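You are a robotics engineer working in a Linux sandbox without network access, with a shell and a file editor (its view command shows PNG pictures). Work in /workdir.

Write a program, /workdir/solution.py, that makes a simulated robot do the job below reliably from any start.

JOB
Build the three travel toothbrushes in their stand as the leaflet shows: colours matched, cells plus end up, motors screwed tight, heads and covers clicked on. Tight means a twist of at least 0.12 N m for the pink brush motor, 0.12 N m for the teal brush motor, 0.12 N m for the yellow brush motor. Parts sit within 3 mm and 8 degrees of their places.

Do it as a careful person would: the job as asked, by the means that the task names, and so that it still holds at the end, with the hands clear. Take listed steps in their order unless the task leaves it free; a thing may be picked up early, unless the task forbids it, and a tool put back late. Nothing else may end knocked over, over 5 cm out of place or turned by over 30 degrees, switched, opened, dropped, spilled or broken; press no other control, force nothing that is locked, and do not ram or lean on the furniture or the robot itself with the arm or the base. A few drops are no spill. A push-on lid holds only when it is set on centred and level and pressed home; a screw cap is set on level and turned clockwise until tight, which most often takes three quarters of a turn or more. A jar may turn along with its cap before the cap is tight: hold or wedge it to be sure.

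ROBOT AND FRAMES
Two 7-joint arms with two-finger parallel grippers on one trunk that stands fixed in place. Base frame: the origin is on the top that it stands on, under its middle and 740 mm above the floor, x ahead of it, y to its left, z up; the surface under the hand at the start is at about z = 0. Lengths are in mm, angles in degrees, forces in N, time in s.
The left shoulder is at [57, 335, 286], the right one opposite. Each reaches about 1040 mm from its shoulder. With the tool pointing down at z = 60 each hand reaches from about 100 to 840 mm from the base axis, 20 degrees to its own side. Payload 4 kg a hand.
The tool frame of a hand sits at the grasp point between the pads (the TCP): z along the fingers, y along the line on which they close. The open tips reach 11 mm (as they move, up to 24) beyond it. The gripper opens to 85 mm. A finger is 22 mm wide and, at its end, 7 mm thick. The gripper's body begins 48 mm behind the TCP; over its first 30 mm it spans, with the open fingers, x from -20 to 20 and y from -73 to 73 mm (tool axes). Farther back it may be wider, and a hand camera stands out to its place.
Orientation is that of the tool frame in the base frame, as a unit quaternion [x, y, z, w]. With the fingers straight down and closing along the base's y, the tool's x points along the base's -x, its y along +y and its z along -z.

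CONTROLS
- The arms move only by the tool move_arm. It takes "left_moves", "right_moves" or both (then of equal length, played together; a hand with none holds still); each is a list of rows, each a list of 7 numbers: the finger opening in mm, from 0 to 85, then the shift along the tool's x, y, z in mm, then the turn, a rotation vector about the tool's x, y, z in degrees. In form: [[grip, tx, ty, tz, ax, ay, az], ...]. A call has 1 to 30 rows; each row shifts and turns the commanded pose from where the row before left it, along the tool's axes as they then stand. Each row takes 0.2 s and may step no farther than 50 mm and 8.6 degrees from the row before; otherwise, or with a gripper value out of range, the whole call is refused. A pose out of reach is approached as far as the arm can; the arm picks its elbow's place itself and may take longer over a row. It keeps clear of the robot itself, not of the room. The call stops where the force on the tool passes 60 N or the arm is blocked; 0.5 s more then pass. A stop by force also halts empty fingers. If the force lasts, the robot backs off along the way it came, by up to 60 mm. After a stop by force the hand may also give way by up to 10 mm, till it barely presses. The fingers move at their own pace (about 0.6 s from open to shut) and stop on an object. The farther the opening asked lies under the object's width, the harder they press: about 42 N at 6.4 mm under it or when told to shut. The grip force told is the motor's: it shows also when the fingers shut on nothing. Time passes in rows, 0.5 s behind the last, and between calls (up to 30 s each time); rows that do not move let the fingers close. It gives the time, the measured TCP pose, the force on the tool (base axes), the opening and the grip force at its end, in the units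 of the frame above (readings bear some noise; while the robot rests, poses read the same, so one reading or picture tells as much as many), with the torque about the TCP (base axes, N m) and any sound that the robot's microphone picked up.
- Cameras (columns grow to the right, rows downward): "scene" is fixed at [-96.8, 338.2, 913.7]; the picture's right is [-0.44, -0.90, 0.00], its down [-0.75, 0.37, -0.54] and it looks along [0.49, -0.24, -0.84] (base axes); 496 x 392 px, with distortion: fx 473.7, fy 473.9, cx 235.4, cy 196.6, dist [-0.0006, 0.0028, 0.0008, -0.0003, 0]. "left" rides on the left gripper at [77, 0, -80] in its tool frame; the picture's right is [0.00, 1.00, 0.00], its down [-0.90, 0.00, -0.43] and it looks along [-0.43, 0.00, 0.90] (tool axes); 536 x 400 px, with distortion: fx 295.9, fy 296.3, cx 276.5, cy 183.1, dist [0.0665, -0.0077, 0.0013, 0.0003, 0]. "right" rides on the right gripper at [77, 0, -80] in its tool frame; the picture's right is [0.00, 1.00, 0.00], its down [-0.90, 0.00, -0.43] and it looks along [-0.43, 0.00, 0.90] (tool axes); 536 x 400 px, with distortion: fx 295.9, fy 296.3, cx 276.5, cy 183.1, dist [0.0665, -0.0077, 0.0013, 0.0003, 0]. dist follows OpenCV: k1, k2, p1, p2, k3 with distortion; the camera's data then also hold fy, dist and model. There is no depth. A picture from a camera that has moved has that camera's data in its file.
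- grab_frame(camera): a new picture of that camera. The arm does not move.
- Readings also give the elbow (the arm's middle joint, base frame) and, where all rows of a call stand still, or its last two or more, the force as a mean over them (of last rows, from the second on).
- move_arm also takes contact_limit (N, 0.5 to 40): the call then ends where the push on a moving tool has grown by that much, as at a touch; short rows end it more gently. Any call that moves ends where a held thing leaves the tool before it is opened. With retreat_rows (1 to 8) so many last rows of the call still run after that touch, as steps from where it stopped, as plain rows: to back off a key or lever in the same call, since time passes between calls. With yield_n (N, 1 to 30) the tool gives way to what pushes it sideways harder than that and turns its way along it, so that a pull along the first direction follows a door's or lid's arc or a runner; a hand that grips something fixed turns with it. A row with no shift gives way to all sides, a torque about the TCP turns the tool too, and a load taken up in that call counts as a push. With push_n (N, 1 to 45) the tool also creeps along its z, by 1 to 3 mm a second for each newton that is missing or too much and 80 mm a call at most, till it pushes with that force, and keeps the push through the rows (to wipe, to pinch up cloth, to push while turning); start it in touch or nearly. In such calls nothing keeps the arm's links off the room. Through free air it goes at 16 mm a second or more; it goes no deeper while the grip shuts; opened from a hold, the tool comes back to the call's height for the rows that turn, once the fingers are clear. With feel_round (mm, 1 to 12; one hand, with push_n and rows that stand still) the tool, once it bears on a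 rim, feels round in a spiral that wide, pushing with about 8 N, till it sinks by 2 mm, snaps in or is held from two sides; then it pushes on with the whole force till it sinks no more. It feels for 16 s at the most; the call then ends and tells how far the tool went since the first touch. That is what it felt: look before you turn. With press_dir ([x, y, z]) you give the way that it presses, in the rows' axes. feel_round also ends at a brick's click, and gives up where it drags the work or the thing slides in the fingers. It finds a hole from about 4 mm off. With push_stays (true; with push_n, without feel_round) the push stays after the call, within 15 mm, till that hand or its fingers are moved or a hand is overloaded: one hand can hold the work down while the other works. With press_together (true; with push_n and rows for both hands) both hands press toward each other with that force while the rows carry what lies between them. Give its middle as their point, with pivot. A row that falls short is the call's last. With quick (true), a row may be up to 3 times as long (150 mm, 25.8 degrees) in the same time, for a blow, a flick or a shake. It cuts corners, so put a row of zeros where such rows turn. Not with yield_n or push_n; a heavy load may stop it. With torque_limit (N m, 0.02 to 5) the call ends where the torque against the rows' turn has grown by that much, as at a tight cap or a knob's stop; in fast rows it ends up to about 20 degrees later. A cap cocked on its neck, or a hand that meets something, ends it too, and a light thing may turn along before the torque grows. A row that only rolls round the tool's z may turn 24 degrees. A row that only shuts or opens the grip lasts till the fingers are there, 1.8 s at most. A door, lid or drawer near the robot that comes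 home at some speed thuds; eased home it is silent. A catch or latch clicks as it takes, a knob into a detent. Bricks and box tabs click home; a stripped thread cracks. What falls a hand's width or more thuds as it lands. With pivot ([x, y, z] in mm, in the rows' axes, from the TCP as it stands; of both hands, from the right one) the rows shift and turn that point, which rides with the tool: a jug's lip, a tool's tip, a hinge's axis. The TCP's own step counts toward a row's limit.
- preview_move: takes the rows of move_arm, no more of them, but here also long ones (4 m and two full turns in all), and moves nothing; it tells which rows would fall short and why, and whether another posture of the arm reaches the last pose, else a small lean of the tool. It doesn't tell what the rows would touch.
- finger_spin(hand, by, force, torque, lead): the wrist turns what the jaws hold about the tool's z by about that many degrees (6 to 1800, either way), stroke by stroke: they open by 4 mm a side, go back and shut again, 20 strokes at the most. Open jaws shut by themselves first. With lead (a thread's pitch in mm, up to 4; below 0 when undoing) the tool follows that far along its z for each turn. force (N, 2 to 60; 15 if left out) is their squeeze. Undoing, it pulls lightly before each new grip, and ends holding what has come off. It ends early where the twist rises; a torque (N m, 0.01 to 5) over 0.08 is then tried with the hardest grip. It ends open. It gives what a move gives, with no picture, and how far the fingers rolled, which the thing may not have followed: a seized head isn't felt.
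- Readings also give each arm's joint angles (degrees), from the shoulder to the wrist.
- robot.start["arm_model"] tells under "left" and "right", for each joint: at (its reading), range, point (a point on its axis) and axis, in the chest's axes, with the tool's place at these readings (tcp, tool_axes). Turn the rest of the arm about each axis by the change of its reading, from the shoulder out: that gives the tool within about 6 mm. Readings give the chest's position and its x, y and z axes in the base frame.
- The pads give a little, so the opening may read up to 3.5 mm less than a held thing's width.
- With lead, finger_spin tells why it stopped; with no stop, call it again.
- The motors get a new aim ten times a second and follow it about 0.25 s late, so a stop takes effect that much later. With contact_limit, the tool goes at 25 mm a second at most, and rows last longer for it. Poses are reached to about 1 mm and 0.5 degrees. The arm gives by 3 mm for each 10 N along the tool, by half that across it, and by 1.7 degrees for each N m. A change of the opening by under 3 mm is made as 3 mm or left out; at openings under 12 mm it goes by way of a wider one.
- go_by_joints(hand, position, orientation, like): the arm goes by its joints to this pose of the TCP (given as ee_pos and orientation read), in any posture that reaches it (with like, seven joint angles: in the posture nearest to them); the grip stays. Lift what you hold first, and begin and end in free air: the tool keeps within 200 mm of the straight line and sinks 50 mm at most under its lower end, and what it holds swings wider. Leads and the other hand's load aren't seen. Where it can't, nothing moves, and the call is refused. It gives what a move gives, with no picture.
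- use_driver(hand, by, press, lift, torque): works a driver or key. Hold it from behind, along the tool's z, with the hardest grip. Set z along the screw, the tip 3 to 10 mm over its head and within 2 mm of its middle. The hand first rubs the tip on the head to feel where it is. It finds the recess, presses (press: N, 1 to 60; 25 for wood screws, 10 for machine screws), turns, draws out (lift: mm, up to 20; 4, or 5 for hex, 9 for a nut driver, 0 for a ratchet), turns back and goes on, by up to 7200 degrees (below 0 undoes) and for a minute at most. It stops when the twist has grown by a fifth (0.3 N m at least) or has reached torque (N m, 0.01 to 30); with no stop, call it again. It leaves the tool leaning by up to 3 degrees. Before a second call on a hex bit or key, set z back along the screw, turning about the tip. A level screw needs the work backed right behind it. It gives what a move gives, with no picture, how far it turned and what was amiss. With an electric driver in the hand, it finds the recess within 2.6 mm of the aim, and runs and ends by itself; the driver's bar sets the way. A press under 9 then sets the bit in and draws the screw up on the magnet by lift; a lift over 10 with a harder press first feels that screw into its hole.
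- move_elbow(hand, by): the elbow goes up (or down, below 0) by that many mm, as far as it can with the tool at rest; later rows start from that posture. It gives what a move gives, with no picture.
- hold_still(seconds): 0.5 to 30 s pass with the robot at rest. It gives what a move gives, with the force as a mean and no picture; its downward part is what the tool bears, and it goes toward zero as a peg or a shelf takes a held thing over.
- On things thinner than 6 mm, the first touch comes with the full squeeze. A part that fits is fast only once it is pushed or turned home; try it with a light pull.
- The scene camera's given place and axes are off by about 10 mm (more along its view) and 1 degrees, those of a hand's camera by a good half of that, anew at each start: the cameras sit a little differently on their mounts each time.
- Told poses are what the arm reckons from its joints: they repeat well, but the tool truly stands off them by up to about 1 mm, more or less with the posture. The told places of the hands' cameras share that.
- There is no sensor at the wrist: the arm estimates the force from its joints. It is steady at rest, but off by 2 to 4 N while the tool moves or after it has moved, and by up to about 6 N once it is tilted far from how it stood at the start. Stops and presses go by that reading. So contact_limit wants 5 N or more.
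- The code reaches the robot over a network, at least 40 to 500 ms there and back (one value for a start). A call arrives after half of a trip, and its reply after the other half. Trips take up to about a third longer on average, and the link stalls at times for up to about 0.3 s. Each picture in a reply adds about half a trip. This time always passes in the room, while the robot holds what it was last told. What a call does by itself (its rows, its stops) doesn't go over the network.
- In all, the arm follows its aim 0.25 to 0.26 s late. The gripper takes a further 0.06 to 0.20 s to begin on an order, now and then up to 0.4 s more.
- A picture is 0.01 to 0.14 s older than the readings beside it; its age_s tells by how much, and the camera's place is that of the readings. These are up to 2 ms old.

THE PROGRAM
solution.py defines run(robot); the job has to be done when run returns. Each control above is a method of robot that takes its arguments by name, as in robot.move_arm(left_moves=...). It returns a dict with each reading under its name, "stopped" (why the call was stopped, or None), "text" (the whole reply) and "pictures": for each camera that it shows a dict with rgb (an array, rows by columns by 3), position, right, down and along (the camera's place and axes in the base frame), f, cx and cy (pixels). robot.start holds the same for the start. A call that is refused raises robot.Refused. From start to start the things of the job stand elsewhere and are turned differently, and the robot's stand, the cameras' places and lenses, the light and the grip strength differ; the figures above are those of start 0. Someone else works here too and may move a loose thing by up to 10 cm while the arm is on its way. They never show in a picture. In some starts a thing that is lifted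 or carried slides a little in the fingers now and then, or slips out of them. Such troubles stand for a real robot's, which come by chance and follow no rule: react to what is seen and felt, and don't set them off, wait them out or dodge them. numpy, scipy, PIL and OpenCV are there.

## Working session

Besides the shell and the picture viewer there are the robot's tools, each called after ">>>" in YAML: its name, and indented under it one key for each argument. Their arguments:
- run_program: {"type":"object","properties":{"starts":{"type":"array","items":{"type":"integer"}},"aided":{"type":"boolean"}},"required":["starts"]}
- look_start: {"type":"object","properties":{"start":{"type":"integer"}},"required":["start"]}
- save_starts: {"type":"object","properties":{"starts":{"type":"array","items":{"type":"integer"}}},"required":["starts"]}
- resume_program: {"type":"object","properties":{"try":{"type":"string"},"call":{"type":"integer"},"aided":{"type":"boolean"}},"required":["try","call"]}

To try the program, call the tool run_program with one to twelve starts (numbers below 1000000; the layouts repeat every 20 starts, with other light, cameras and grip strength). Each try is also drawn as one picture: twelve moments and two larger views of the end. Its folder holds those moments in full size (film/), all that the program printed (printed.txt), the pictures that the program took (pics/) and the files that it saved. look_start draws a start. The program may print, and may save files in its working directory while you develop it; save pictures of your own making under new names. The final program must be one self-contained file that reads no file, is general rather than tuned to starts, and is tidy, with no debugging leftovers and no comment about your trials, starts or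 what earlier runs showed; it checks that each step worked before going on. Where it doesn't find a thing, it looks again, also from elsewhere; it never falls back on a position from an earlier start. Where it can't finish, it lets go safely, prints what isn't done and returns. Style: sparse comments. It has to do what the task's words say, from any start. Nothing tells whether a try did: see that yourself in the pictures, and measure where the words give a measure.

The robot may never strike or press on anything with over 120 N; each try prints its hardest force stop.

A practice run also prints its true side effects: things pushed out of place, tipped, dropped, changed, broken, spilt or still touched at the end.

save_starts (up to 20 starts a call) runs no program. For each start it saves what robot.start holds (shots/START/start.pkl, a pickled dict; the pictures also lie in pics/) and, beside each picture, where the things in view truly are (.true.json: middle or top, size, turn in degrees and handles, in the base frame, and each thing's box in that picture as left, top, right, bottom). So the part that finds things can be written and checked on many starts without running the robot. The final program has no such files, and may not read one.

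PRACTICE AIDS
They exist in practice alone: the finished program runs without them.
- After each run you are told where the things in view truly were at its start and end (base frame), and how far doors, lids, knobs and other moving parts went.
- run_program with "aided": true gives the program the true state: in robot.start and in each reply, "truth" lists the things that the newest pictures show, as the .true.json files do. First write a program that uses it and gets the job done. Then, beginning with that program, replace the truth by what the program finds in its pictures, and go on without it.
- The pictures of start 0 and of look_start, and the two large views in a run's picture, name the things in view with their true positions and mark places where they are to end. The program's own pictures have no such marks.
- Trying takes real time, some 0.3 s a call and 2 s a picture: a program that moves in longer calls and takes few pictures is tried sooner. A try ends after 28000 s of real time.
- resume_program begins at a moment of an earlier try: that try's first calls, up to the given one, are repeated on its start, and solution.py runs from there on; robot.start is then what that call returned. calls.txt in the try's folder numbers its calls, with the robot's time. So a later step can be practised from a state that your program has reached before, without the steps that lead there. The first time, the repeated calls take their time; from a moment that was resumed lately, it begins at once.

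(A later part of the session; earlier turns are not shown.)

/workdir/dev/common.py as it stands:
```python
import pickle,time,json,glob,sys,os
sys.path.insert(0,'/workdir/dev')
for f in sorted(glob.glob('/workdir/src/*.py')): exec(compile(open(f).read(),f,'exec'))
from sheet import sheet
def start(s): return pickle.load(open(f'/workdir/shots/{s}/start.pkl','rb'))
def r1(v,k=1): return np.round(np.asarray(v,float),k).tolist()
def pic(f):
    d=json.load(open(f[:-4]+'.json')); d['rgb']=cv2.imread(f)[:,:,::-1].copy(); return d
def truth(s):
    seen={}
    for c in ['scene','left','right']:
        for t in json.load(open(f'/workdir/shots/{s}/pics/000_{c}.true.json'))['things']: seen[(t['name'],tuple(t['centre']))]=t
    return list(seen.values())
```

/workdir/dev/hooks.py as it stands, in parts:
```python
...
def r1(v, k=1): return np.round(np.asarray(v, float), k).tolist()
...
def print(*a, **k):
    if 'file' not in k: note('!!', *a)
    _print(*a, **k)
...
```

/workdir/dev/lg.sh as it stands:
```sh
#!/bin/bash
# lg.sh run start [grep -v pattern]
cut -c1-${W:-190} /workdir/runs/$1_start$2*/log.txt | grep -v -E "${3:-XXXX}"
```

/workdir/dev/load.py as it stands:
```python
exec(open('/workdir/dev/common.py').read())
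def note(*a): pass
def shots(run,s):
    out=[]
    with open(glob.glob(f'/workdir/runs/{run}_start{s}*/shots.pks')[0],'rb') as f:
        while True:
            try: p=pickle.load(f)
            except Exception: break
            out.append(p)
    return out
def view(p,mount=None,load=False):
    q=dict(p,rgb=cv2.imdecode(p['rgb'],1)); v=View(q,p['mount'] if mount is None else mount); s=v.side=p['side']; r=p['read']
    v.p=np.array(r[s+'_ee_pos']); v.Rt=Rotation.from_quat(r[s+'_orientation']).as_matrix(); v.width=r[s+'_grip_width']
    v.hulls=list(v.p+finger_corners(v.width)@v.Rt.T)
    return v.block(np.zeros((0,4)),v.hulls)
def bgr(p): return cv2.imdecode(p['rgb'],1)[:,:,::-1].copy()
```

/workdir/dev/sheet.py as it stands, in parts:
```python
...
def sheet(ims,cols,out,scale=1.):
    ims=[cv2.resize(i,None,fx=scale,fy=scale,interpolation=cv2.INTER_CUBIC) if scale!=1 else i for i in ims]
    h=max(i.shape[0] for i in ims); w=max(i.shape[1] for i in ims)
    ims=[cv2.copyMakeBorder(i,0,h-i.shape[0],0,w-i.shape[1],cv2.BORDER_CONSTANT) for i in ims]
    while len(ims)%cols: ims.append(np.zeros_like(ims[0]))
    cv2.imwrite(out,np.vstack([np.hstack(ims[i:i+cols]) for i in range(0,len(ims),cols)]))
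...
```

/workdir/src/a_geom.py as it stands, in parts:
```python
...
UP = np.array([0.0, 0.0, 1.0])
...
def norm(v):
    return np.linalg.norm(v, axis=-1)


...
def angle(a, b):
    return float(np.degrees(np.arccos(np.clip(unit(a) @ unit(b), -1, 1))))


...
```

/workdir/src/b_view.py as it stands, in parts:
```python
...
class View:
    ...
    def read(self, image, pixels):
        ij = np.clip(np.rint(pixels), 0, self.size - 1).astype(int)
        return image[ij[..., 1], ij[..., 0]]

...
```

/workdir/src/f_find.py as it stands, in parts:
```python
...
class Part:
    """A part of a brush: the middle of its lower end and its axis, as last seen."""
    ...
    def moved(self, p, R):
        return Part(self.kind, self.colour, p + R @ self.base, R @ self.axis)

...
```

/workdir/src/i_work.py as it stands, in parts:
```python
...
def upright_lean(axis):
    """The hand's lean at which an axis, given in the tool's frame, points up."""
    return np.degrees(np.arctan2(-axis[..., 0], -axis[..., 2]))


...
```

>>> run_program:
  starts: [0,1,2,3,4,5,6,8]
  aided: true

```text
start 0: the program ran to its end; ended at 2252 s after 1201 calls; force stops 0; side effects: none; picture: runs/023_start0/film.png
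truly, at the start (base frame, mm): stone toothbrush stand middle [438.0, 73.0, 12.0], turned -4.0 degrees; pink brush handle middle [448.0, -1.0, 29.0], turned -146.0 degrees; battery cell middle [650.0, 126.0, 25.0], turned -49.0 degrees; black seal ring middle [718.0, 16.0, 19.0], turned 180.0 degrees; teal brush handle middle [481.0, -85.0, 29.0], turned 86.0 degrees; battery cell middle [646.0, -23.0, 33.0], turned 38.0 degrees; black seal ring middle [660.0, 16.0, 19.0], turned 180.0 degrees; yellow brush handle middle [748.0, 95.0, 29.0], turned 164.0 degrees; battery cell middle [589.0, 147.0, 25.0], turned -99.0 degrees; black seal ring middle [602.0, 16.0, 19.0], turned 180.0 degrees; pink brush motor middle [221.0, 206.0, 13.0], turned 139.0 degrees; pink brush head middle [174.0, 29.0, 42.0], turned -173.0 degrees; pink brush cover middle [320.0, -32.0, 13.0], turned 78.0 degrees; teal brush motor middle [111.0, 159.0, 13.0], turned -26.0 degrees; teal brush head middle [117.0, 22.0, 42.0], turned -173.0 degrees; teal brush cover middle [406.0, -56.0, 13.0], turned -7.0 degrees
truly, at the end (base frame, mm): stone toothbrush stand middle [439.0, 73.0, 12.0], turned -4.0 degrees; pink brush handle middle [369.0, 77.0, 33.0], turned 129.0 degrees; black seal ring middle [370.0, 77.0, 50.0], turned 63.0 degrees; teal brush handle middle [439.0, 73.0, 33.0], turned 35.0 degrees; black seal ring middle [439.0, 73.0, 50.0], turned 114.0 degrees; yellow brush handle middle [509.0, 68.0, 33.0], turned -1.0 degrees; black seal ring middle [509.0, 68.0, 50.0], turned -26.0 degrees; pink brush motor middle [369.0, 77.0, 83.0], turned 82.0 degrees; pink brush head middle [369.0, 77.0, 134.0], turned 159.0 degrees; pink brush cover middle [463.0, 171.0, 13.0], turned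 161.0 degrees; teal brush motor middle [439.0, 73.0, 83.0], turned 171.0 degrees; teal brush head middle [439.0, 73.0, 134.0], turned 128.0 degrees; teal brush cover middle [439.0, 73.0, 134.0], turned -91.0 degrees; yellow brush motor middle [509.0, 68.0, 83.0], turned -151.0 degrees; yellow brush head middle [509.0, 68.0, 134.0], turned 171.0 degrees; yellow brush cover middle [509.0, 68.0, 134.0], turned 34.0 degrees
pink brush, cover: the pink cover isn't between the fingers
pink brush, cover: the pink cover isn't where it was
DONE

start 1: the program ran to its end; ended at 1787 s after 875 calls; force stops 0; side effects: none; picture: runs/023_start1/film.png
truly, at the start (base frame, mm): stone toothbrush stand middle [462.0, 67.0, 12.0], turned -85.0 degrees; pink brush handle middle [329.0, -94.0, 29.0], turned 26.0 degrees; battery cell middle [46.0, -159.0, 25.0], turned -18.0 degrees; black seal ring middle [110.0, -62.0, 19.0], turned -4.0 degrees; teal brush handle middle [276.0, 150.0, 29.0], turned -154.0 degrees; battery cell middle [215.0, -281.0, 25.0], turned 148.0 degrees; black seal ring middle [168.0, -65.0, 19.0], turned -4.0 degrees; yellow brush handle middle [235.0, -186.0, 29.0], turned 166.0 degrees; battery cell middle [411.0, -69.0, 25.0], turned 164.0 degrees; black seal ring middle [226.0, -69.0, 19.0], turned -4.0 degrees; pink brush motor middle [438.0, -192.0, 13.0], turned 171.0 degrees; pink brush head middle [640.0, -16.0, 42.0], turned 0.0 degrees; pink brush cover middle [702.0, 188.0, 13.0], turned -82.0 degrees; teal brush motor middle [763.0, -145.0, 13.0], turned 135.0 degrees; teal brush head middle [698.0, -16.0, 42.0], turned 0.0 degrees; teal brush cover middle [812.0, 44.0, 13.0], turned -82.0 degrees
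truly, at the end (base frame, mm): stone toothbrush stand middle [459.0, 60.0, 12.0], turned -87.0 degrees; pink brush handle middle [456.0, 130.0, 33.0], turned 55.0 degrees; black seal ring middle [456.0, 130.0, 50.0], turned 58.0 degrees; teal brush handle middle [459.0, 61.0, 33.0], turned -138.0 degrees; black seal ring middle [462.0, -10.0, 50.0], turned 32.0 degrees; yellow brush handle middle [462.0, -10.0, 33.0], turned -174.0 degrees; black seal ring middle [459.0, 60.0, 50.0], turned 42.0 degrees; pink brush motor middle [456.0, 130.0, 84.0], turned 142.0 degrees; pink brush head middle [640.0, -16.0, 42.0], turned 0.0 degrees; pink brush cover middle [702.0, 188.0, 13.0], turned -82.0 degrees; teal brush motor middle [459.0, 61.0, 85.0], turned -126.0 degrees; teal brush head middle [698.0, -16.0, 42.0], turned 0.0 degrees; teal brush cover middle [812.0, 44.0, 13.0], turned -82.0 degrees; yellow brush motor middle [462.0, -10.0, 84.0], turned 64.0 degrees; yellow brush head middle [582.0, -16.0, 42.0], turned 0.0 degrees; yellow brush cover middle [351.0, -12.0, 13.0], turned -17.0 degrees
pink brush, ring: the pink brush isn't to be seen
yellow brush, motor: it doesn't go home
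pink brush, motor: the left arm was stopped: stopped in row 13 (left hand): the arm was blocked (upper arm on something outside); the commanded pose is now the measured one
pink brush, motor: the left arm was stopped: stopped in row 3 (left hand): the arm was blocked (upper arm on something outside); the commanded pose is now the measured one
pink brush, motor: the left arm was stopped: stopped in row 13 (left hand): the arm was blocked; the commanded pose is now the measured one
pink brush, motor: the left arm was stopped: stopped in row 3 (left hand): the arm was blocked (upper arm on something outside); the commanded pose is now the measured one
pink brush, motor: the left arm was stopped: stopped in row 13 (left hand): the arm was blocked; the commanded pose is now the measured one
pink brush, motor: the left arm was stopped: stopped in row 3 (left hand): the arm was blocked (upper arm on something outside); the commanded pose is now the measured one
Traceback (most recent call last):
  File "solution.py", line 1804, in dev_run
    job.build(kind, brush); job.checkpoint()
    ~~~~~~~~~^^^^^^^^^^^^^
  File "solution.py", line 1732, in build
    raise Trouble(f"the {kind} of the {brush.name} isn't in place")
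<run_path>.Trouble: the motor of the pink brush isn't in place

start 2: the program ran to its end; ended at 2049 s after 1072 calls; force stops 0; side effects: none; picture: runs/023_start2/film.png
truly, at the start (base frame, mm): stone toothbrush stand middle [465.0, -144.0, 12.0], turned 174.0 degrees; pink brush handle middle [687.0, 301.0, 29.0], turned 157.0 degrees; battery cell middle [785.0, -126.0, 25.0], turned 173.0 degrees; black seal ring middle [668.0, 4.0, 19.0], turned -180.0 degrees; teal brush handle middle [464.0, 93.0, 29.0], turned 6.0 degrees; battery cell middle [545.0, 143.0, 25.0], turned -129.0 degrees; black seal ring middle [610.0, 3.0, 19.0], turned -180.0 degrees; yellow brush handle middle [745.0, -10.0, 29.0], turned -177.0 degrees; battery cell middle [433.0, -71.0, 25.0], turned 85.0 degrees; black seal ring middle [552.0, 3.0, 19.0], turned -180.0 degrees; pink brush motor middle [325.0, 98.0, 13.0], turned -135.0 degrees; pink brush head middle [151.0, 12.0, 42.0], turned -172.0 degrees; pink brush cover middle [320.0, -20.0, 13.0], turned -17.0 degrees; teal brush motor middle [258.0, 310.0, 13.0], turned 74.0 degrees; teal brush head middle [94.0, 4.0, 42.0], turned -172.0 degrees; teal brush cover middle [215.0, 221.0, 13.0], turned 150.0 degrees
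truly, at the end (base frame, mm): stone toothbrush stand middle [465.0, -141.0, 12.0], turned 175.0 degrees; pink brush handle middle [535.0, -147.0, 33.0], turned -23.0 degrees; teal brush handle middle [466.0, -142.0, 33.0], turned -145.0 degrees; black seal ring middle [466.0, -142.0, 50.0], turned 13.0 degrees; yellow brush handle middle [395.0, -134.0, 33.0], turned -63.0 degrees; black seal ring middle [395.0, -135.0, 50.0], turned 8.0 degrees; pink brush motor middle [535.0, -147.0, 83.0], turned -80.0 degrees; pink brush head middle [535.0, -148.0, 134.0], turned -100.0 degrees; pink brush cover middle [320.0, -20.0, 13.0], turned -17.0 degrees; teal brush motor middle [466.0, -142.0, 83.0], turned 58.0 degrees; teal brush head middle [466.0, -142.0, 134.0], turned -110.0 degrees; teal brush cover middle [441.0, 119.0, 13.0], turned -31.0 degrees; yellow brush motor middle [395.0, -134.0, 83.0], turned -57.0 degrees; yellow brush head middle [395.0, -135.0, 134.0], turned -121.0 degrees; yellow brush cover middle [137.0, -124.0, 13.0], turned 6.0 degrees; leaflet middle [439.0, -300.0, 133.0], turned -180.0 degrees
teal brush, cover: the part slipped out of the fingers
teal brush, cover: the teal brush isn't to be seen
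teal brush, cover: the teal brush isn't to be seen
teal brush, cover: the teal brush isn't to be seen
teal brush, cover: the teal brush isn't to be seen
teal brush, cover: the teal brush isn't to be seen
Traceback (most recent call last):
  File "solution.py", line 1804, in dev_run
    job.build(kind, brush); job.checkpoint()
    ~~~~~~~~~^^^^^^^^^^^^^
  File "solution.py", line 1732, in build
    raise Trouble(f"the {kind} of the {brush.name} isn't in place")
<run_path>.Trouble: the cover of the teal brush isn't in place

start 3: the program ran to its end; ended at 1276 s after 626 calls; force stops 0; side effects: none; picture: runs/023_start3/film.png
truly, at the start (base frame, mm): stone toothbrush stand middle [365.0, -114.0, 12.0], turned 0.0 degrees; pink brush handle middle [-46.0, -131.0, 29.0], turned 94.0 degrees; battery cell middle [128.0, 167.0, 25.0], turned 80.0 degrees; black seal ring middle [94.0, -98.0, 19.0], turned 1.0 degrees; teal brush handle middle [413.0, 113.0, 29.0], turned -8.0 degrees; battery cell middle [172.0, -38.0, 33.0], turned 159.0 degrees; black seal ring middle [152.0, -97.0, 19.0], turned 1.0 degrees; yellow brush handle middle [525.0, -192.0, 29.0], turned -78.0 degrees; battery cell middle [371.0, 46.0, 25.0], turned 142.0 degrees; black seal ring middle [210.0, -95.0, 19.0], turned 1.0 degrees; pink brush motor middle [594.0, -109.0, 13.0], turned 168.0 degrees; pink brush head middle [646.0, -26.0, 42.0], turned 1.0 degrees; pink brush cover middle [649.0, -113.0, 13.0], turned 49.0 degrees; teal brush motor middle [795.0, 81.0, 13.0], turned -161.0 degrees; teal brush head middle [704.0, -25.0, 42.0], turned 1.0 degrees; teal brush cover middle [646.0, -209.0, 13.0], turned 16.0 degrees
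truly, at the end (base frame, mm): stone toothbrush stand middle [366.0, -115.0, 12.0], turned 0.0 degrees; pink brush handle middle [296.0, -115.0, 33.0], turned 152.0 degrees; battery cell middle [436.0, -116.0, 33.0], turned -177.0 degrees; black seal ring middle [296.0, -115.0, 50.0], turned 46.0 degrees; teal brush handle middle [366.0, -114.0, 33.0], turned 43.0 degrees; battery cell middle [296.0, -115.0, 33.0], turned 149.0 degrees; black seal ring middle [437.0, -115.0, 50.0], turned 62.0 degrees; yellow brush handle middle [436.0, -115.0, 33.0], turned -77.0 degrees; black seal ring middle [367.0, -114.0, 50.0], turned 127.0 degrees; pink brush motor middle [594.0, -109.0, 13.0], turned 168.0 degrees; pink brush head middle [646.0, -26.0, 42.0], turned 1.0 degrees; pink brush cover middle [649.0, -113.0, 13.0], turned 49.0 degrees; teal brush motor middle [366.0, -114.0, 83.0], turned 120.0 degrees; teal brush head middle [704.0, -25.0, 42.0], turned 1.0 degrees; teal brush cover middle [646.0, -209.0, 13.0], turned 16.0 degrees; yellow brush motor middle [438.0, 18.0, 13.0], turned 150.0 degrees
pink brush, motor: the pink motor is out of the hands' reach
pink brush, motor: the pink motor is out of the hands' reach
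pink brush, motor: the pink motor is out of the hands' reach
pink brush, motor: the pink motor is out of the hands' reach
pink brush, motor: the pink motor is out of the hands' reach
pink brush, motor: the pink motor is out of the hands' reach
Traceback (most recent call last):
  File "solution.py", line 1804, in dev_run
    job.build(kind, brush); job.checkpoint()
    ~~~~~~~~~^^^^^^^^^^^^^
  File "solution.py", line 1732, in build
    raise Trouble(f"the {kind} of the {brush.name} isn't in place")
<run_path>.Trouble: the motor of the pink brush isn't in place

start 4: the program ran to its end; ended at 2042 s after 1137 calls; force stops 0; side effects: none; picture: runs/023_start4/film.png
truly, at the start (base frame, mm): stone toothbrush stand middle [329.0, 93.0, 12.0], turned -101.0 degrees; pink brush handle middle [545.0, 185.0, 29.0], turned -48.0 degrees; battery cell middle [728.0, 170.0, 25.0], turned 77.0 degrees; black seal ring middle [722.0, 40.0, 19.0], turned 175.0 degrees; teal brush handle middle [656.0, 117.0, 29.0], turned 143.0 degrees; battery cell middle [590.0, -94.0, 25.0], turned -133.0 degrees; black seal ring middle [665.0, 44.0, 19.0], turned 175.0 degrees; yellow brush handle middle [490.0, 26.0, 29.0], turned 12.0 degrees; battery cell middle [353.0, -95.0, 25.0], turned 135.0 degrees; black seal ring middle [607.0, 49.0, 19.0], turned 175.0 degrees; pink brush motor middle [104.0, -133.0, 13.0], turned -46.0 degrees; pink brush head middle [156.0, 31.0, 42.0], turned 178.0 degrees; pink brush cover middle [7.0, 121.0, 13.0], turned -136.0 degrees; teal brush motor middle [271.0, -107.0, 13.0], turned 140.0 degrees; teal brush head middle [98.0, 33.0, 42.0], turned 178.0 degrees; teal brush cover middle [504.0, -74.0, 13.0], turned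 84.0 degrees
truly, at the end (base frame, mm): stone toothbrush stand middle [329.0, 93.0, 12.0], turned -101.0 degrees; pink brush handle middle [342.0, 162.0, 33.0], turned -113.0 degrees; black seal ring middle [342.0, 162.0, 50.0], turned -117.0 degrees; teal brush handle middle [329.0, 93.0, 33.0], turned -63.0 degrees; black seal ring middle [316.0, 24.0, 50.0], turned -76.0 degrees; yellow brush handle middle [315.0, 25.0, 33.0], turned 119.0 degrees; black seal ring middle [329.0, 93.0, 50.0], turned -15.0 degrees; pink brush motor middle [342.0, 162.0, 83.0], turned 68.0 degrees; pink brush head middle [342.0, 162.0, 134.0], turned -168.0 degrees; pink brush cover middle [7.0, 121.0, 13.0], turned -136.0 degrees; teal brush motor middle [329.0, 93.0, 83.0], turned 95.0 degrees; teal brush head middle [329.0, 93.0, 134.0], turned -152.0 degrees; teal brush cover middle [329.0, 93.0, 134.0], turned -15.0 degrees; yellow brush motor middle [315.0, 25.0, 83.0], turned 127.0 degrees; yellow brush head middle [315.0, 25.0, 134.0], turned -178.0 degrees; yellow brush cover middle [446.0, 162.0, 13.0], turned 93.0 degrees
teal brush, cover: the teal brush isn't to be seen
teal brush, cover: the teal brush isn't to be seen
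teal brush, cover: the teal brush isn't to be seen
teal brush, cover: the teal brush isn't to be seen
teal brush, cover: the teal brush isn't to be seen
teal brush, cover: the teal brush isn't to be seen
Traceback (most recent call last):
  File "solution.py", line 1804, in dev_run
    job.build(kind, brush); job.checkpoint()
    ~~~~~~~~~^^^^^^^^^^^^^
  File "solution.py", line 1732, in build
    raise Trouble(f"the {kind} of the {brush.name} isn't in place")
<run_path>.Trouble: the cover of the teal brush isn't in place

start 5: the program ran to its end; ended at 1643 s after 903 calls; force stops 0; side effects: none; picture: runs/023_start5/film.png
truly, at the start (base frame, mm): stone toothbrush stand middle [447.0, 81.0, 12.0], turned -109.0 degrees; pink brush handle middle [292.0, 110.0, 29.0], turned 166.0 degrees; battery cell middle [262.0, 381.0, 25.0], turned -148.0 degrees; black seal ring middle [387.0, 354.0, 19.0], turned -82.0 degrees; teal brush handle middle [244.0, 153.0, 29.0], turned 73.0 degrees; battery cell middle [233.0, 339.0, 25.0], turned 153.0 degrees; black seal ring middle [396.0, 296.0, 19.0], turned -82.0 degrees; yellow brush handle middle [250.0, 453.0, 29.0], turned 167.0 degrees; battery cell middle [208.0, 210.0, 25.0], turned -155.0 degrees; black seal ring middle [404.0, 239.0, 19.0], turned -82.0 degrees; pink brush head middle [326.0, -220.0, 42.0], turned -73.0 degrees; pink brush cover middle [482.0, -244.0, 13.0], turned 22.0 degrees; teal brush motor middle [270.0, 224.0, 13.0], turned -22.0 degrees; teal brush head middle [343.0, -276.0, 42.0], turned -73.0 degrees; yellow brush motor middle [189.0, -2.0, 13.0], turned -61.0 degrees; yellow brush head middle [309.0, -164.0, 42.0], turned -73.0 degrees
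truly, at the end (base frame, mm): stone toothbrush stand middle [447.0, 82.0, 12.0], turned -109.0 degrees; pink brush handle middle [469.0, 148.0, 33.0], turned 100.0 degrees; black seal ring middle [470.0, 148.0, 50.0], turned 123.0 degrees; teal brush handle middle [446.0, 82.0, 33.0], turned -9.0 degrees; battery cell middle [469.0, 147.0, 33.0], turned 68.0 degrees; black seal ring middle [424.0, 16.0, 50.0], turned 76.0 degrees; yellow brush handle middle [423.0, 15.0, 33.0], turned -19.0 degrees; black seal ring middle [446.0, 82.0, 50.0], turned 148.0 degrees; pink brush motor middle [469.0, 148.0, 83.0], turned -131.0 degrees; pink brush head middle [326.0, -220.0, 42.0], turned -73.0 degrees; pink brush cover middle [482.0, -244.0, 13.0], turned 22.0 degrees; teal brush motor middle [446.0, 82.0, 83.0], turned 97.0 degrees; teal brush head middle [343.0, -276.0, 42.0], turned -73.0 degrees; teal brush cover middle [111.0, -117.0, 13.0], turned -137.0 degrees; yellow brush motor middle [423.0, 15.0, 83.0], turned 97.0 degrees; yellow brush head middle [309.0, -164.0, 42.0], turned -73.0 degrees
pink brush, motor: the part slipped out of the fingers
pink brush, motor: the right hand doesn't get to its place
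teal brush, head: the teal head is out of the hands' reach
teal brush, head: the teal head is out of the hands' reach
teal brush, head: the teal head is out of the hands' reach
teal brush, head: the teal head is out of the hands' reach
teal brush, head: the teal head is out of the hands' reach
teal brush, head: the teal head is out of the hands' reach
Traceback (most recent call last):
  File "solution.py", line 1804, in dev_run
    job.build(kind, brush); job.checkpoint()
    ~~~~~~~~~^^^^^^^^^^^^^
  File "solution.py", line 1732, in build
    raise Trouble(f"the {kind} of the {brush.name} isn't in place")
<run_path>.Trouble: the head of the teal brush isn't in place

start 6: the program did not end by itself; ended at 209 s after 84 calls; force stops 0; side effects: none; picture: runs/023_start6/film.png
truly, at the start (base frame, mm): stone toothbrush stand middle [420.0, 131.0, 12.0], turned 105.0 degrees; pink brush handle middle [659.0, -93.0, 29.0], turned 149.0 degrees; battery cell middle [630.0, 114.0, 25.0], turned 27.0 degrees; black seal ring middle [718.0, 16.0, 19.0], turned 180.0 degrees; teal brush handle middle [546.0, 114.0, 29.0], turned -156.0 degrees; battery cell middle [693.0, 94.0, 25.0], turned -172.0 degrees; black seal ring middle [660.0, 16.0, 19.0], turned 180.0 degrees; yellow brush handle middle [398.0, -95.0, 29.0], turned -61.0 degrees; battery cell middle [578.0, 221.0, 25.0], turned -141.0 degrees; black seal ring middle [602.0, 16.0, 19.0], turned 180.0 degrees; pink brush motor middle [269.0, 159.0, 13.0], turned 57.0 degrees; pink brush head middle [160.0, 16.0, 42.0], turned -180.0 degrees; pink brush cover middle [283.0, 274.0, 13.0], turned 170.0 degrees; teal brush motor middle [318.0, -99.0, 13.0], turned -5.0 degrees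; teal brush head middle [102.0, 16.0, 42.0], turned -180.0 degrees; teal brush cover middle [309.0, -10.0, 13.0], turned -1.0 degrees
truly, at the end (base frame, mm): stone toothbrush stand middle [420.0, 131.0, 12.0], turned 105.0 degrees; pink brush handle middle [659.0, -93.0, 29.0], turned 149.0 degrees; battery cell middle [630.0, 114.0, 25.0], turned 27.0 degrees; black seal ring middle [718.0, 16.0, 19.0], turned 180.0 degrees; teal brush handle middle [546.0, 114.0, 29.0], turned -156.0 degrees; battery cell middle [693.0, 94.0, 25.0], turned -172.0 degrees; black seal ring middle [660.0, 16.0, 19.0], turned 180.0 degrees; yellow brush handle middle [398.0, -95.0, 29.0], turned -61.0 degrees; battery cell middle [578.0, 221.0, 25.0], turned -141.0 degrees; black seal ring middle [602.0, 16.0, 19.0], turned 180.0 degrees; pink brush motor middle [269.0, 159.0, 13.0], turned 57.0 degrees; pink brush head middle [160.0, 16.0, 42.0], turned -180.0 degrees; pink brush cover middle [283.0, 274.0, 13.0], turned 170.0 degrees; teal brush motor middle [318.0, -99.0, 13.0], turned -5.0 degrees; teal brush head middle [102.0, 16.0, 42.0], turned -180.0 degrees; teal brush cover middle [309.0, -10.0, 13.0], turned -1.0 degrees

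start 8: the program did not end by itself; ended at 425 s after 212 calls; force stops 0; side effects: none; picture: runs/023_start8/film.png
truly, at the start (base frame, mm): stone toothbrush stand middle [262.0, 203.0, 12.0], turned -96.0 degrees; pink brush handle middle [150.0, 396.0, 29.0], turned 122.0 degrees; battery cell middle [165.0, 552.0, 25.0], turned -165.0 degrees; black seal ring middle [271.0, 525.0, 19.0], turned -65.0 degrees; teal brush handle middle [183.0, 258.0, 29.0], turned -122.0 degrees; battery cell middle [208.0, 394.0, 25.0], turned 61.0 degrees; black seal ring middle [296.0, 473.0, 19.0], turned -65.0 degrees; yellow brush handle middle [386.0, 277.0, 29.0], turned 146.0 degrees; battery cell middle [161.0, 354.0, 25.0], turned 12.0 degrees; black seal ring middle [320.0, 421.0, 19.0], turned -65.0 degrees; pink brush motor middle [158.0, 176.0, 13.0], turned 147.0 degrees; pink brush head middle [220.0, -84.0, 42.0], turned -86.0 degrees; pink brush cover middle [8.0, 155.0, 13.0], turned -116.0 degrees; teal brush motor middle [381.0, 94.0, 13.0], turned 78.0 degrees; teal brush head middle [224.0, -142.0, 42.0], turned -86.0 degrees; teal brush cover middle [137.0, 58.0, 13.0], turned 85.0 degrees
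truly, at the end (base frame, mm): stone toothbrush stand middle [262.0, 203.0, 12.0], turned -96.0 degrees; pink brush handle middle [150.0, 396.0, 29.0], turned 122.0 degrees; battery cell middle [165.0, 552.0, 25.0], turned -165.0 degrees; black seal ring middle [271.0, 525.0, 19.0], turned -65.0 degrees; teal brush handle middle [262.0, 203.0, 33.0], turned -108.0 degrees; battery cell middle [208.0, 394.0, 25.0], turned 61.0 degrees; black seal ring middle [296.0, 473.0, 19.0], turned -65.0 degrees; yellow brush handle middle [405.0, 300.0, 12.0], turned 43.0 degrees; battery cell middle [161.0, 354.0, 25.0], turned 12.0 degrees; black seal ring middle [320.0, 421.0, 19.0], turned -65.0 degrees; pink brush motor middle [158.0, 176.0, 13.0], turned 147.0 degrees; pink brush head middle [220.0, -84.0, 42.0], turned -86.0 degrees; pink brush cover middle [8.0, 155.0, 13.0], turned -116.0 degrees; teal brush motor middle [381.0, 94.0, 13.0], turned 78.0 degrees; teal brush head middle [224.0, -142.0, 42.0], turned -86.0 degrees; teal brush cover middle [137.0, 58.0, 13.0], turned 85.0 degrees
yellow brush, handle: the part slipped out of the fingers
```

```bash
cd /workdir; free -m | head -2; cat /sys/fs/cgroup/memory.max 2>/dev/null; for s in 6 8; do tail -3 runs/023_start$s/log.txt | cut -c1-160; tail -3 runs/023_start$s/printed.txt; done; for s in 0 1 2 3 4 5 8; do grep -h -E "mount|search" runs/023_start$s/log.txt | cut -c1-210; done; cat runs/023_start*/log.txt | grep " rest " | awk '{a[int($3*10)]++; b[int($4*20)]++} END{for(k in a) printf "p%s:%d ",k,a[k]; print ""; for(k in b) printf "r%s:%d ",k,b[k]}'
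```

```text
               total        used        free      shared  buff/cache   available
Mem:            3984         353        3550          13         307        3631
[155|9|64] right mount [-0.42, -0.0, -0.28, -1.47, -0.07, -0.85] [419.96, 131.21, 24.28] 104.7 0.7
[208|11|84] left mount [0.04, 0.27, -0.2, -3.05, 0.62, -6.68] [419.97, 131.25, 24.21] 104.6 0.6
[346|37|173]    rest 0.14 0.19
[346|37|174]    measure yellow brush [254.7, 133.4, 62.2] [0.0, 0.0] 1.0 183
[346|37|174]    gauge handle 1.5 0.02 238
yellow brush, handle: the part slipped out of the fingers
[135|8|64] right mount [-0.1, -0.35, 0.32, -6.21, -0.0, -0.73] [437.65, 72.38, 24.17] 176.3 0.46
[190|11|83] left mount [-0.84, -0.63, -0.01, -1.55, -5.02, -1.26] [438.33, 73.76, 24.18] 176.4 0.82
[190|29|83] search: boards 2 missing [] weak [('pink handle', np.float64(0.53))]
[144|9|64] right mount [0.15, 0.6, -0.23, -5.12, 5.72, -1.16] [462.97, 66.42, 25.14] 95.3 0.48
[203|11|83] left mount [0.12, 0.06, 0.3, 7.11, -1.88, -8.4] [462.55, 66.71, 23.39] 95.1 0.47
[203|29|83] search: boards 3 missing [('motor', 'teal')] weak []
[1000|93|524] search: boards 2 missing [] weak []
[143|9|64] right mount [-0.0, -0.21, 0.09, -10.63, -2.9, 5.39] [464.69, -143.83, 24.04] 174.4 0.53
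[191|19|83] left mount [-0.17, 0.08, -0.02, -0.69, 2.86, -0.07] [465.29, -144.24, 24.3] 174.2 0.53
[191|33|83] search: boards 2 missing [] weak []
[148|9|64] right mount [-0.06, -0.29, 0.27, 3.04, 2.55, 5.84] [365.29, -114.19, 24.19] 0.5 0.59
[204|14|83] left mount [-0.12, -0.05, -0.09, -3.12, -0.13, 4.22] [365.55, -113.96, 24.21] 0.4 0.63
[204|28|83] search: boards 3 missing [] weak []
[134|9|64] right mount [0.03, 0.01, -0.23, -2.5, -0.91, 5.06] [328.86, 92.91, 24.39] 79.3 0.59
[176|11|84] left mount [0.14, -0.16, 0.14, 5.65, -4.2, -5.58] [328.45, 92.65, 24.49] 79.4 0.74
[176|25|84] search: boards 2 missing [] weak []
[133|9|64] right mount [0.2, -0.34, 0.65, 2.28, 2.51, 1.51] [446.94, 81.55, 23.9] 70.7 0.85
[192|11|84] left mount [-0.77, 0.2, -0.08, -4.88, 0.26, -0.89] [446.81, 81.66, 24.58] 70.7 0.53
[192|29|84] search: boards 2 missing [] weak []
[1311|102|736] search: boards 2 missing [] weak []
[139|9|64] right mount [0.26, -0.55, -0.18, 1.9, 3.39, 0.69] [263.17, 203.29, 23.46] 83.7 0.45
[200|15|85] left mount [-0.55, -0.12, -0.01, 3.06, 0.5, 11.92] [262.56, 202.74, 24.45] 83.6 0.61
[200|30|85] search: boards 2 missing [] weak [('teal handle', np.float64(0.59)), ('yellow cover', np.float64(0.55))]
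p0:50 p1:183 p2:123 p3:115 p4:86 p5:62 p6:28 p7:17 p8:13 p9:5 p10:4 p11:3 p12:3 
r0:319 r1:17 r2:153 r3:152 r4:24 r5:11 r6:2 r7:2 r8:2 r9:6 r10:3 r11:1 
```

```bash
cd /workdir; W=150 dev/lg.sh 023 0 "rest|TRUE|push|load \[" | sed -n '/== cover pink/,$p' | head -40; echo; W=170 dev/lg.sh 023 1 "rest|TRUE|push|load \[|measure|plan|refind|grasp|width" | sed -n '/== motor teal/,$p' | head -44
```

```text
[2098|120|1119] == cover pink brush
[2098|120|1119]   plan pink cover left 20.4 False
[2110|120|1126]    refind pink cover [320.7, -31.1, 12.8] [0.21, 0.98, -0.02] 0.9 0.79
[2117|120|1130]    at grasp [-0.2, 0.0, -0.1] 0.91 0.79 lean 90.9
[2119|120|1131]    width 25.2 20.2
[2124|123|1134]    set down 3.6 [439.9, 239.8, 27.6]
[2142|123|1141]   plan pink cover left 3.1 True
[2155|124|1148]    refind pink cover [441.6, 238.5, 12.3] [0.5, 0.86, -0.02] 0.93 0.77
[2165|124|1153]    at grasp [0.0, 0.0, 0.0] 0.0 0.0 lean 46.1
[2165|124|1153] !! pink brush, cover: the pink cover isn't between the fingers
[2182|125|1162]    measure pink brush [368.4, 77.9, 176.3] [-0.7, -0.1] 0.6 209
[2182|125|1162]    gauge cover 85.4 0.37 230
[2182|125|1162]   plan pink cover left 3.2 True
[2195|125|1169]    refind pink cover [441.6, 238.5, 12.3] [-0.5, -0.86, 0.02] 0.0 0.0
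[2195|126|1169] !! pink brush, cover: the pink cover isn't where it was
[2208|126|1177]    measure pink brush [368.8, 78.6, 176.3] [-0.4, 0.2] 0.56 209
[2208|126|1177]    gauge cover 85.8 0.41 230
[2229|127|1189]    measure pink brush [370.3, 79.3, 176.1] [0.3, 0.5] 0.51 210
[2229|127|1189]    gauge cover 85.4 0.4 228
[2248|127|1200]    measure pink brush [369.6, 78.7, 176.1] [0.1, 0.2] 0.52 210
[2248|127|1200]    gauge cover 84.8 0.41 227
[2248|127|1200] checkpoint 1200
[2252|127|1201] !! DONE

[889|83|480] == motor teal brush
[1000|93|524] search: boards 2 missing [] weak []
[1084|95|558]    insert motor (0, 0) height 55.1 [-1.2, -1.5, 4.6]
[1101|96|567]    gauge motor 56.6 0.93 182
[1125|96|575] call move_arm ['right hand out of reach, approached as far as the arm can: row 6 (row 6: joint 7 at its end (1 is at the shoulder); short by 0.0 m']
[1125|96|575]    stroke J7 -105.9 -175.2 sunk 0.2 [-1.5, 2.0, 19.3] [0.41, 0.37, 0.2]
[1128|96|578]    aim off [0.2, 0.4, -0.2] [0.0, 0.2, 112.8]
[1130|96|579] call move_arm ['right hand out of reach, approached as far as the arm can: row 2 (row 2: joint 7 at its end (1 is at the shoulder); short by 10.0 ']
[1148|96|586]    gauge motor 55.9 0.92 182
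[1172|96|596] call move_arm ['right hand out of reach, approached as far as the arm can: row 6 (row 6: joint 7 at its end (1 is at the shoulder); short by 1.0 m']
[1172|96|596]    stroke J7 -105.9 -175.3 sunk 0.6 [-0.5, 4.0, 20.7] [0.47, 0.06, -0.1]
[1176|96|599]    aim off [0.5, -1.1, -0.0] [0.9, -0.8, 111.9]
[1196|96|608]    stroke J7 -32.9 -175.0 sunk 0.3 [0.5, 0.1, 19.0] [0.11, 0.01, -0.12]
[1197|96|609] call move_arm ['right hand out of reach, approached as far as the arm can: row 1 (row 1: joint 7 at its end (1 is at the shoulder); short by 4.0 m']
[1199|96|611]    aim off [1.0, -2.4, 0.7] [0.6, 0.4, 0.7]
[1219|97|619]    gauge motor 53.7 0.93 182
[1219|97|619] checkpoint 619
[1219|97|619] == motor yellow brush
[1294|99|654]    felt [479.2, -15.1, 92.7] [0.2, 0.0, -0.1] [-2.2, -2.8, 6.9]
[1294|99|654]    insert motor (0, 0) height 56.3 [-2.2, -2.8, 6.9]
[1312|100|664]    gauge motor 56.5 0.93 182
[1339|100|673] call move_arm ['right hand out of reach, approached as far as the arm can: row 8 (row 8: joint 7 at its end (1 is at the shoulder); short by 0.0 m']
[1339|100|673]    stroke J7 -113.2 -175.3 sunk 0.4 [-5.6, 1.2, 19.7] [0.11, 0.35, 0.08]
[1343|100|676]    aim off [0.3, -0.2, -0.5] [-0.0, -0.2, 85.3]
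[1363|101|684]    gauge motor 55.8 0.94 182
[1389|101|695] call move_arm ['right hand out of reach, approached as far as the arm can: row 7 (row 7: joint 7 at its end (1 is at the shoulder); short by 0.0 m']
[1389|101|695]    stroke J7 -112.3 -175.3 sunk 0.3 [0.6, -1.1, 20.4] [0.07, -0.04, 0.0]
[1392|101|698]    aim off [0.4, -0.5, 0.1] [0.1, 0.3, 100.1]
[1413|102|706]    gauge motor 54.9 0.92 183
[1438|102|717] call move_arm ['right hand out of reach, approached as far as the arm can: row 7 (row 7: joint 7 at its end (1 is at the shoulder); short by 1.0 m']
[1438|102|717]    stroke J7 -111.8 -175.2 sunk 0.3 [3.6, 0.3, 18.5] [0.33, -0.31, -0.02]
[1442|102|720]    aim off [1.1, -0.7, 0.1] [-0.4, -0.1, 99.9]
[1462|102|728]    gauge motor 54.6 0.92 182
[1487|103|739] call move_arm ['right hand out of reach, approached as far as the arm can: row 7 (row 7: joint 7 at its end (1 is at the shoulder); short by 0.0 m']
[1487|103|739]    stroke J7 -112.2 -175.1 sunk 0.3 [1.0, 1.8, 20.3] [0.1, -0.14, 0.05]
[1490|103|742]    aim off [0.3, -0.2, -0.1] [-0.1, -0.1, 99.3]
[1511|103|750]    gauge motor 54.5 0.92 182
[1511|103|750] !! yellow brush, motor: it doesn't go home
[1521|104|756]    gauge motor 54.4 0.93 183
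[1551|104|767] call move_arm ['right hand out of reach, approached as far as the arm can: row 8 (row 8: joint 7 at its end (1 is at the shoulder); short by 0.0 m']
[1551|104|767]    stroke J7 -114.7 -175.3 sunk 0.1 [2.2, -0.6, 20.8] [0.2, 0.03, 0.01]
[1554|104|770]    aim off [0.3, -0.4, -0.0] [-0.1, -0.3, 84.2]
[1575|104|778]    gauge motor 53.6 0.91 183
[1575|104|778] checkpoint 778
```

```bash
cd /workdir; cat > dev/t_slide.py <<'E'
exec(open('/workdir/dev/load.py').read())
run=sys.argv[1]
for s in map(int,sys.argv[2:]):
    ref=None
    for p in shots(run,s):
        if not p['load'] or not p['truth']: continue
        k,c,b,a=p['load']; r=p['read']; sd=p['side']; P=np.array(r[sd+'_ee_pos']); R=Rotation.from_quat(r[sd+'_orientation']).as_matrix()
        h=Part(k,c,b,a).moved(P,R); cen=h.base+h.shape.length/2*h.axis
        t=min((t for t in p['truth'] if k in t['name']),key=lambda t:norm(cen-t['centre']),default=None)
        if t is None or norm(cen-t['centre'])>40: continue
        off=(t['centre']-cen)@R; dt=t['tilt']-angle(h.axis,UP)
        if p['stack'][0]=='pick': ref=off; continue
        if ref is not None and (norm(off-ref)>2.4 or abs(dt)>2.5): print(s,p['n'],k,c,p['stack'][0],'L',round(float(upright_lean(a))),'off',r1(off-ref),'world',r1(R@(off-ref)),'dtilt',r1(dt),'w',r[sd+'_grip_width'])
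E
python3 dev/t_slide.py 023 0 1 2 3 4 5 8 | head -50; grep -h -B7 -A3 "slipped" runs/023_start{2,5,8}/log.txt | grep -v -E "rest|TRUE" | cut -c1-200
```

```text
[1857|113|960]   plan teal cover left 3.1 True
[1868|113|966]    refind teal cover [441.8, 119.1, 12.4] [-0.51, -0.86, -0.02] 0.93 0.65
[1880|114|972]    at grasp [0.1, 0.2, -0.2] 0.63 0.62 lean 46.3
[1882|114|973]    width 25.3 17.2
[1885|114|975] call move_arm ['stopped in row 4 (left hand): the held thing left the tool; the commanded pose is now the measured one']
[1885|114|975] !! teal brush, cover: the part slipped out of the fingers
[1903|114|985]    measure teal brush [467.0, -146.3, 176.2] [0.5, -4.7] 0.34 220
--
[1180|91|675]    refind pink motor [100.0, 40.0, 13.2] [-0.99, -0.11, 0.0] 0.81 0.93
[1187|92|679]    at grasp [1.2, -0.3, -0.0] 0.76 0.95 lean -119.9
[1190|92|680]    width 25.6 34.6
[1194|93|683]    set down 4.1 [286.2, 123.6, 28.1]
[1199|94|684] call go_by_joints ['stopped (left hand): the held thing left the tool; the commanded pose is now the measured one']
[1199|94|684] !! pink brush, motor: the part slipped out of the fingers
[1214|94|692]    measure pink brush [467.6, 146.7, 115.0] [-1.3, -0.3] 0.87 134
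--
[302|35|148]   plan yellow handle left 1.5 True
[317|35|155]    refind yellow handle [386.7, 276.5, 28.4] [0.0, 0.0, 1.0] 0.93 0.88
[326|36|161]    at grasp [-0.3, 1.3, -0.1] 0.73 0.94 lean 15.1
[328|36|162]    width 24.3 20.6
[336|37|167] call go_by_joints ['heard: thud', 'stopped (left hand): the held thing left the tool; the commanded pose is now the measured one']
[336|37|167] !! yellow brush, handle: the part slipped out of the fingers
[346|37|174]    measure yellow brush [254.7, 133.4, 62.2] [0.0, 0.0] 1.0 183
```

```bash
cd /workdir; W=150 dev/lg.sh 023 1 "rest|TRUE|load \[|refind|grasp|width" | sed -n '/== motor pink/,$p' | head -16;  W=150 dev/lg.sh 023 1 "rest|TRUE|load \[|refind|grasp|width" | sed -n '/== ring pink/,/== motor/p'; python3 - <<'E'
exec(open('/workdir/dev/load.py').read())
S=shots('023',1); ims=[]
for p in S:
    if p['step']==('ring','pink') and 'locate' in p['stack']: print(p['n'],p['stack'],p['side']); ims.append(bgr(p))
st=pickle.load(open('/workdir/runs/023_start1/state_83.pkl','rb')); print(st['walls'],[(r1(m,0),round(y)) for m,y in st['boards']])
p=S[-1]; print(p['n'],p['read']['left_joint angles'],p['read']['left_elbow'])
sheet(ims[:4]+[cv2.resize(cv2.imread(f),(536,400)) for f in ['/workdir/runs/023_start1/film/a.png','/workdir/runs/023_start1/film/b.png']],3,'/workdir/view/a.png',0.9)
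E
```

```text
[1575|104|778] == motor pink brush
[1575|105|778]   plan pink motor left 3.8 True
[1638|107|803]    measure pink brush [454.7, 131.2, 60.6] [0.4, -1.1] 0.78 234
[1654|107|813]    insert motor (0, 0) height 54.5 [1.3, -0.8, 9.2]
[1670|108|822]    measure pink brush [457.2, 131.5, 114.1] [1.5, -0.4] 0.78 134
[1670|108|822]    gauge motor 54.2 0.92 181
[1689|108|827]    push [456.8, 131.1, 93.1] [-1.6, 1.1, 15.9]
[1690|108|828]    push [456.8, 131.0, 93.1] [-2.3, 1.5, 18.2]
[1694|108|829] call move_arm ['the left upper arm leant on something, up to 24 N', 'stopped in row 13 (left hand): the arm was blocked (upper arm on s
[1694|108|829] !! pink brush, motor: the left arm was stopped: stopped in row 13 (left hand): the arm was blocked (upper arm on something outside); th
[1696|108|830] call move_arm ['the left upper arm leant on something, up to 5 N']
[1697|108|831] call move_arm ['the left upper arm leant on something, up to 17 N']
[1699|108|832] call move_arm ['the left upper arm leant on something, up to 64 N', 'stopped in row 3 (left hand): the arm was blocked (upper arm on so
[1699|108|832] !! pink brush, motor: the left arm was stopped: stopped in row 3 (left hand): the arm was blocked (upper arm on something outside); the
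[1703|108|835] call move_arm ['the left upper arm leant on something, up to 24 N']
[1706|108|836] call go_by_joints ['the left upper arm leant on something, up to 22 N']
[789|79|420] == ring pink brush
[789|79|420]   plan ring left 1.6 True
[830|81|444]    measure pink brush [456.7, 135.6, 60.2] [0.4, -0.4] 0.75 235
[843|81|453]    insert ring (0, 0) height 47.7 [1.9, 1.8, 1.6]
[858|82|462]    measure pink brush [456.5, 135.9, 60.7] [-9.7, 0.6] 0.57 203
[868|82|468]    measure pink brush [456.4, 135.9, 60.8] [-9.5, 0.0] 0.53 204
[877|83|473]    measure pink brush [456.3, 136.0, 60.8] [-9.7, 0.4] 0.52 203
[877|83|473] !! pink brush, ring: the pink brush isn't to be seen
[889|83|480]    measure pink brush [456.6, 136.0, 60.3] [0.5, -0.4] 0.88 191
[889|83|480]    gauge ring 46.8 0.96 84
[889|83|480] checkpoint 480
[889|83|480] == motor teal brush
441 ['inspect', 'locate', 'insert', 'fit_on'] left
444 ['inspect', 'locate', 'insert', 'fit_on'] left
459 ['inspect', 'locate', 'examine', 'fit_on'] left
462 ['inspect', 'locate', 'examine', 'fit_on'] left
465 ['inspect', 'locate', 'examine', 'fit_on'] left
468 ['inspect', 'locate', 'examine', 'fit_on'] left
470 ['inspect', 'locate', 'examine', 'fit_on'] left
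473 ['inspect', 'locate', 'examine', 'fit_on'] left
477 ['inspect', 'locate', 'examine', 'fit_on'] left
480 ['inspect', 'locate', 'examine', 'fit_on'] left
[(array([6.123234e-17, 1.000000e+00, 0.000000e+00]), np.float64(405.7929336770089))] [([172.0, -38.0, 0.0], 176), ([639.0, 10.0, 0.0], 180), ([787.0, -661.0, 0.0], 5)]
864 [9.2, 34.2, -23.0, 82.1, 5.4, 79.0, -31.5] [292.2, 299.1, 635.0][ WARN:0@0.390] global loadsave.cpp:275 findDecoder imread_('/workdir/runs/023_start1/film/a.png'): can't open/read file: check file path/integrity
Traceback (most recent call last):
  File "<stdin>", line 7, in <module>
cv2.error: OpenCV(4.12.0) /io/opencv/modules/imgproc/src/resize.cpp:4208: error: (-215:Assertion failed) !ssize.empty() in function 'resize'
```

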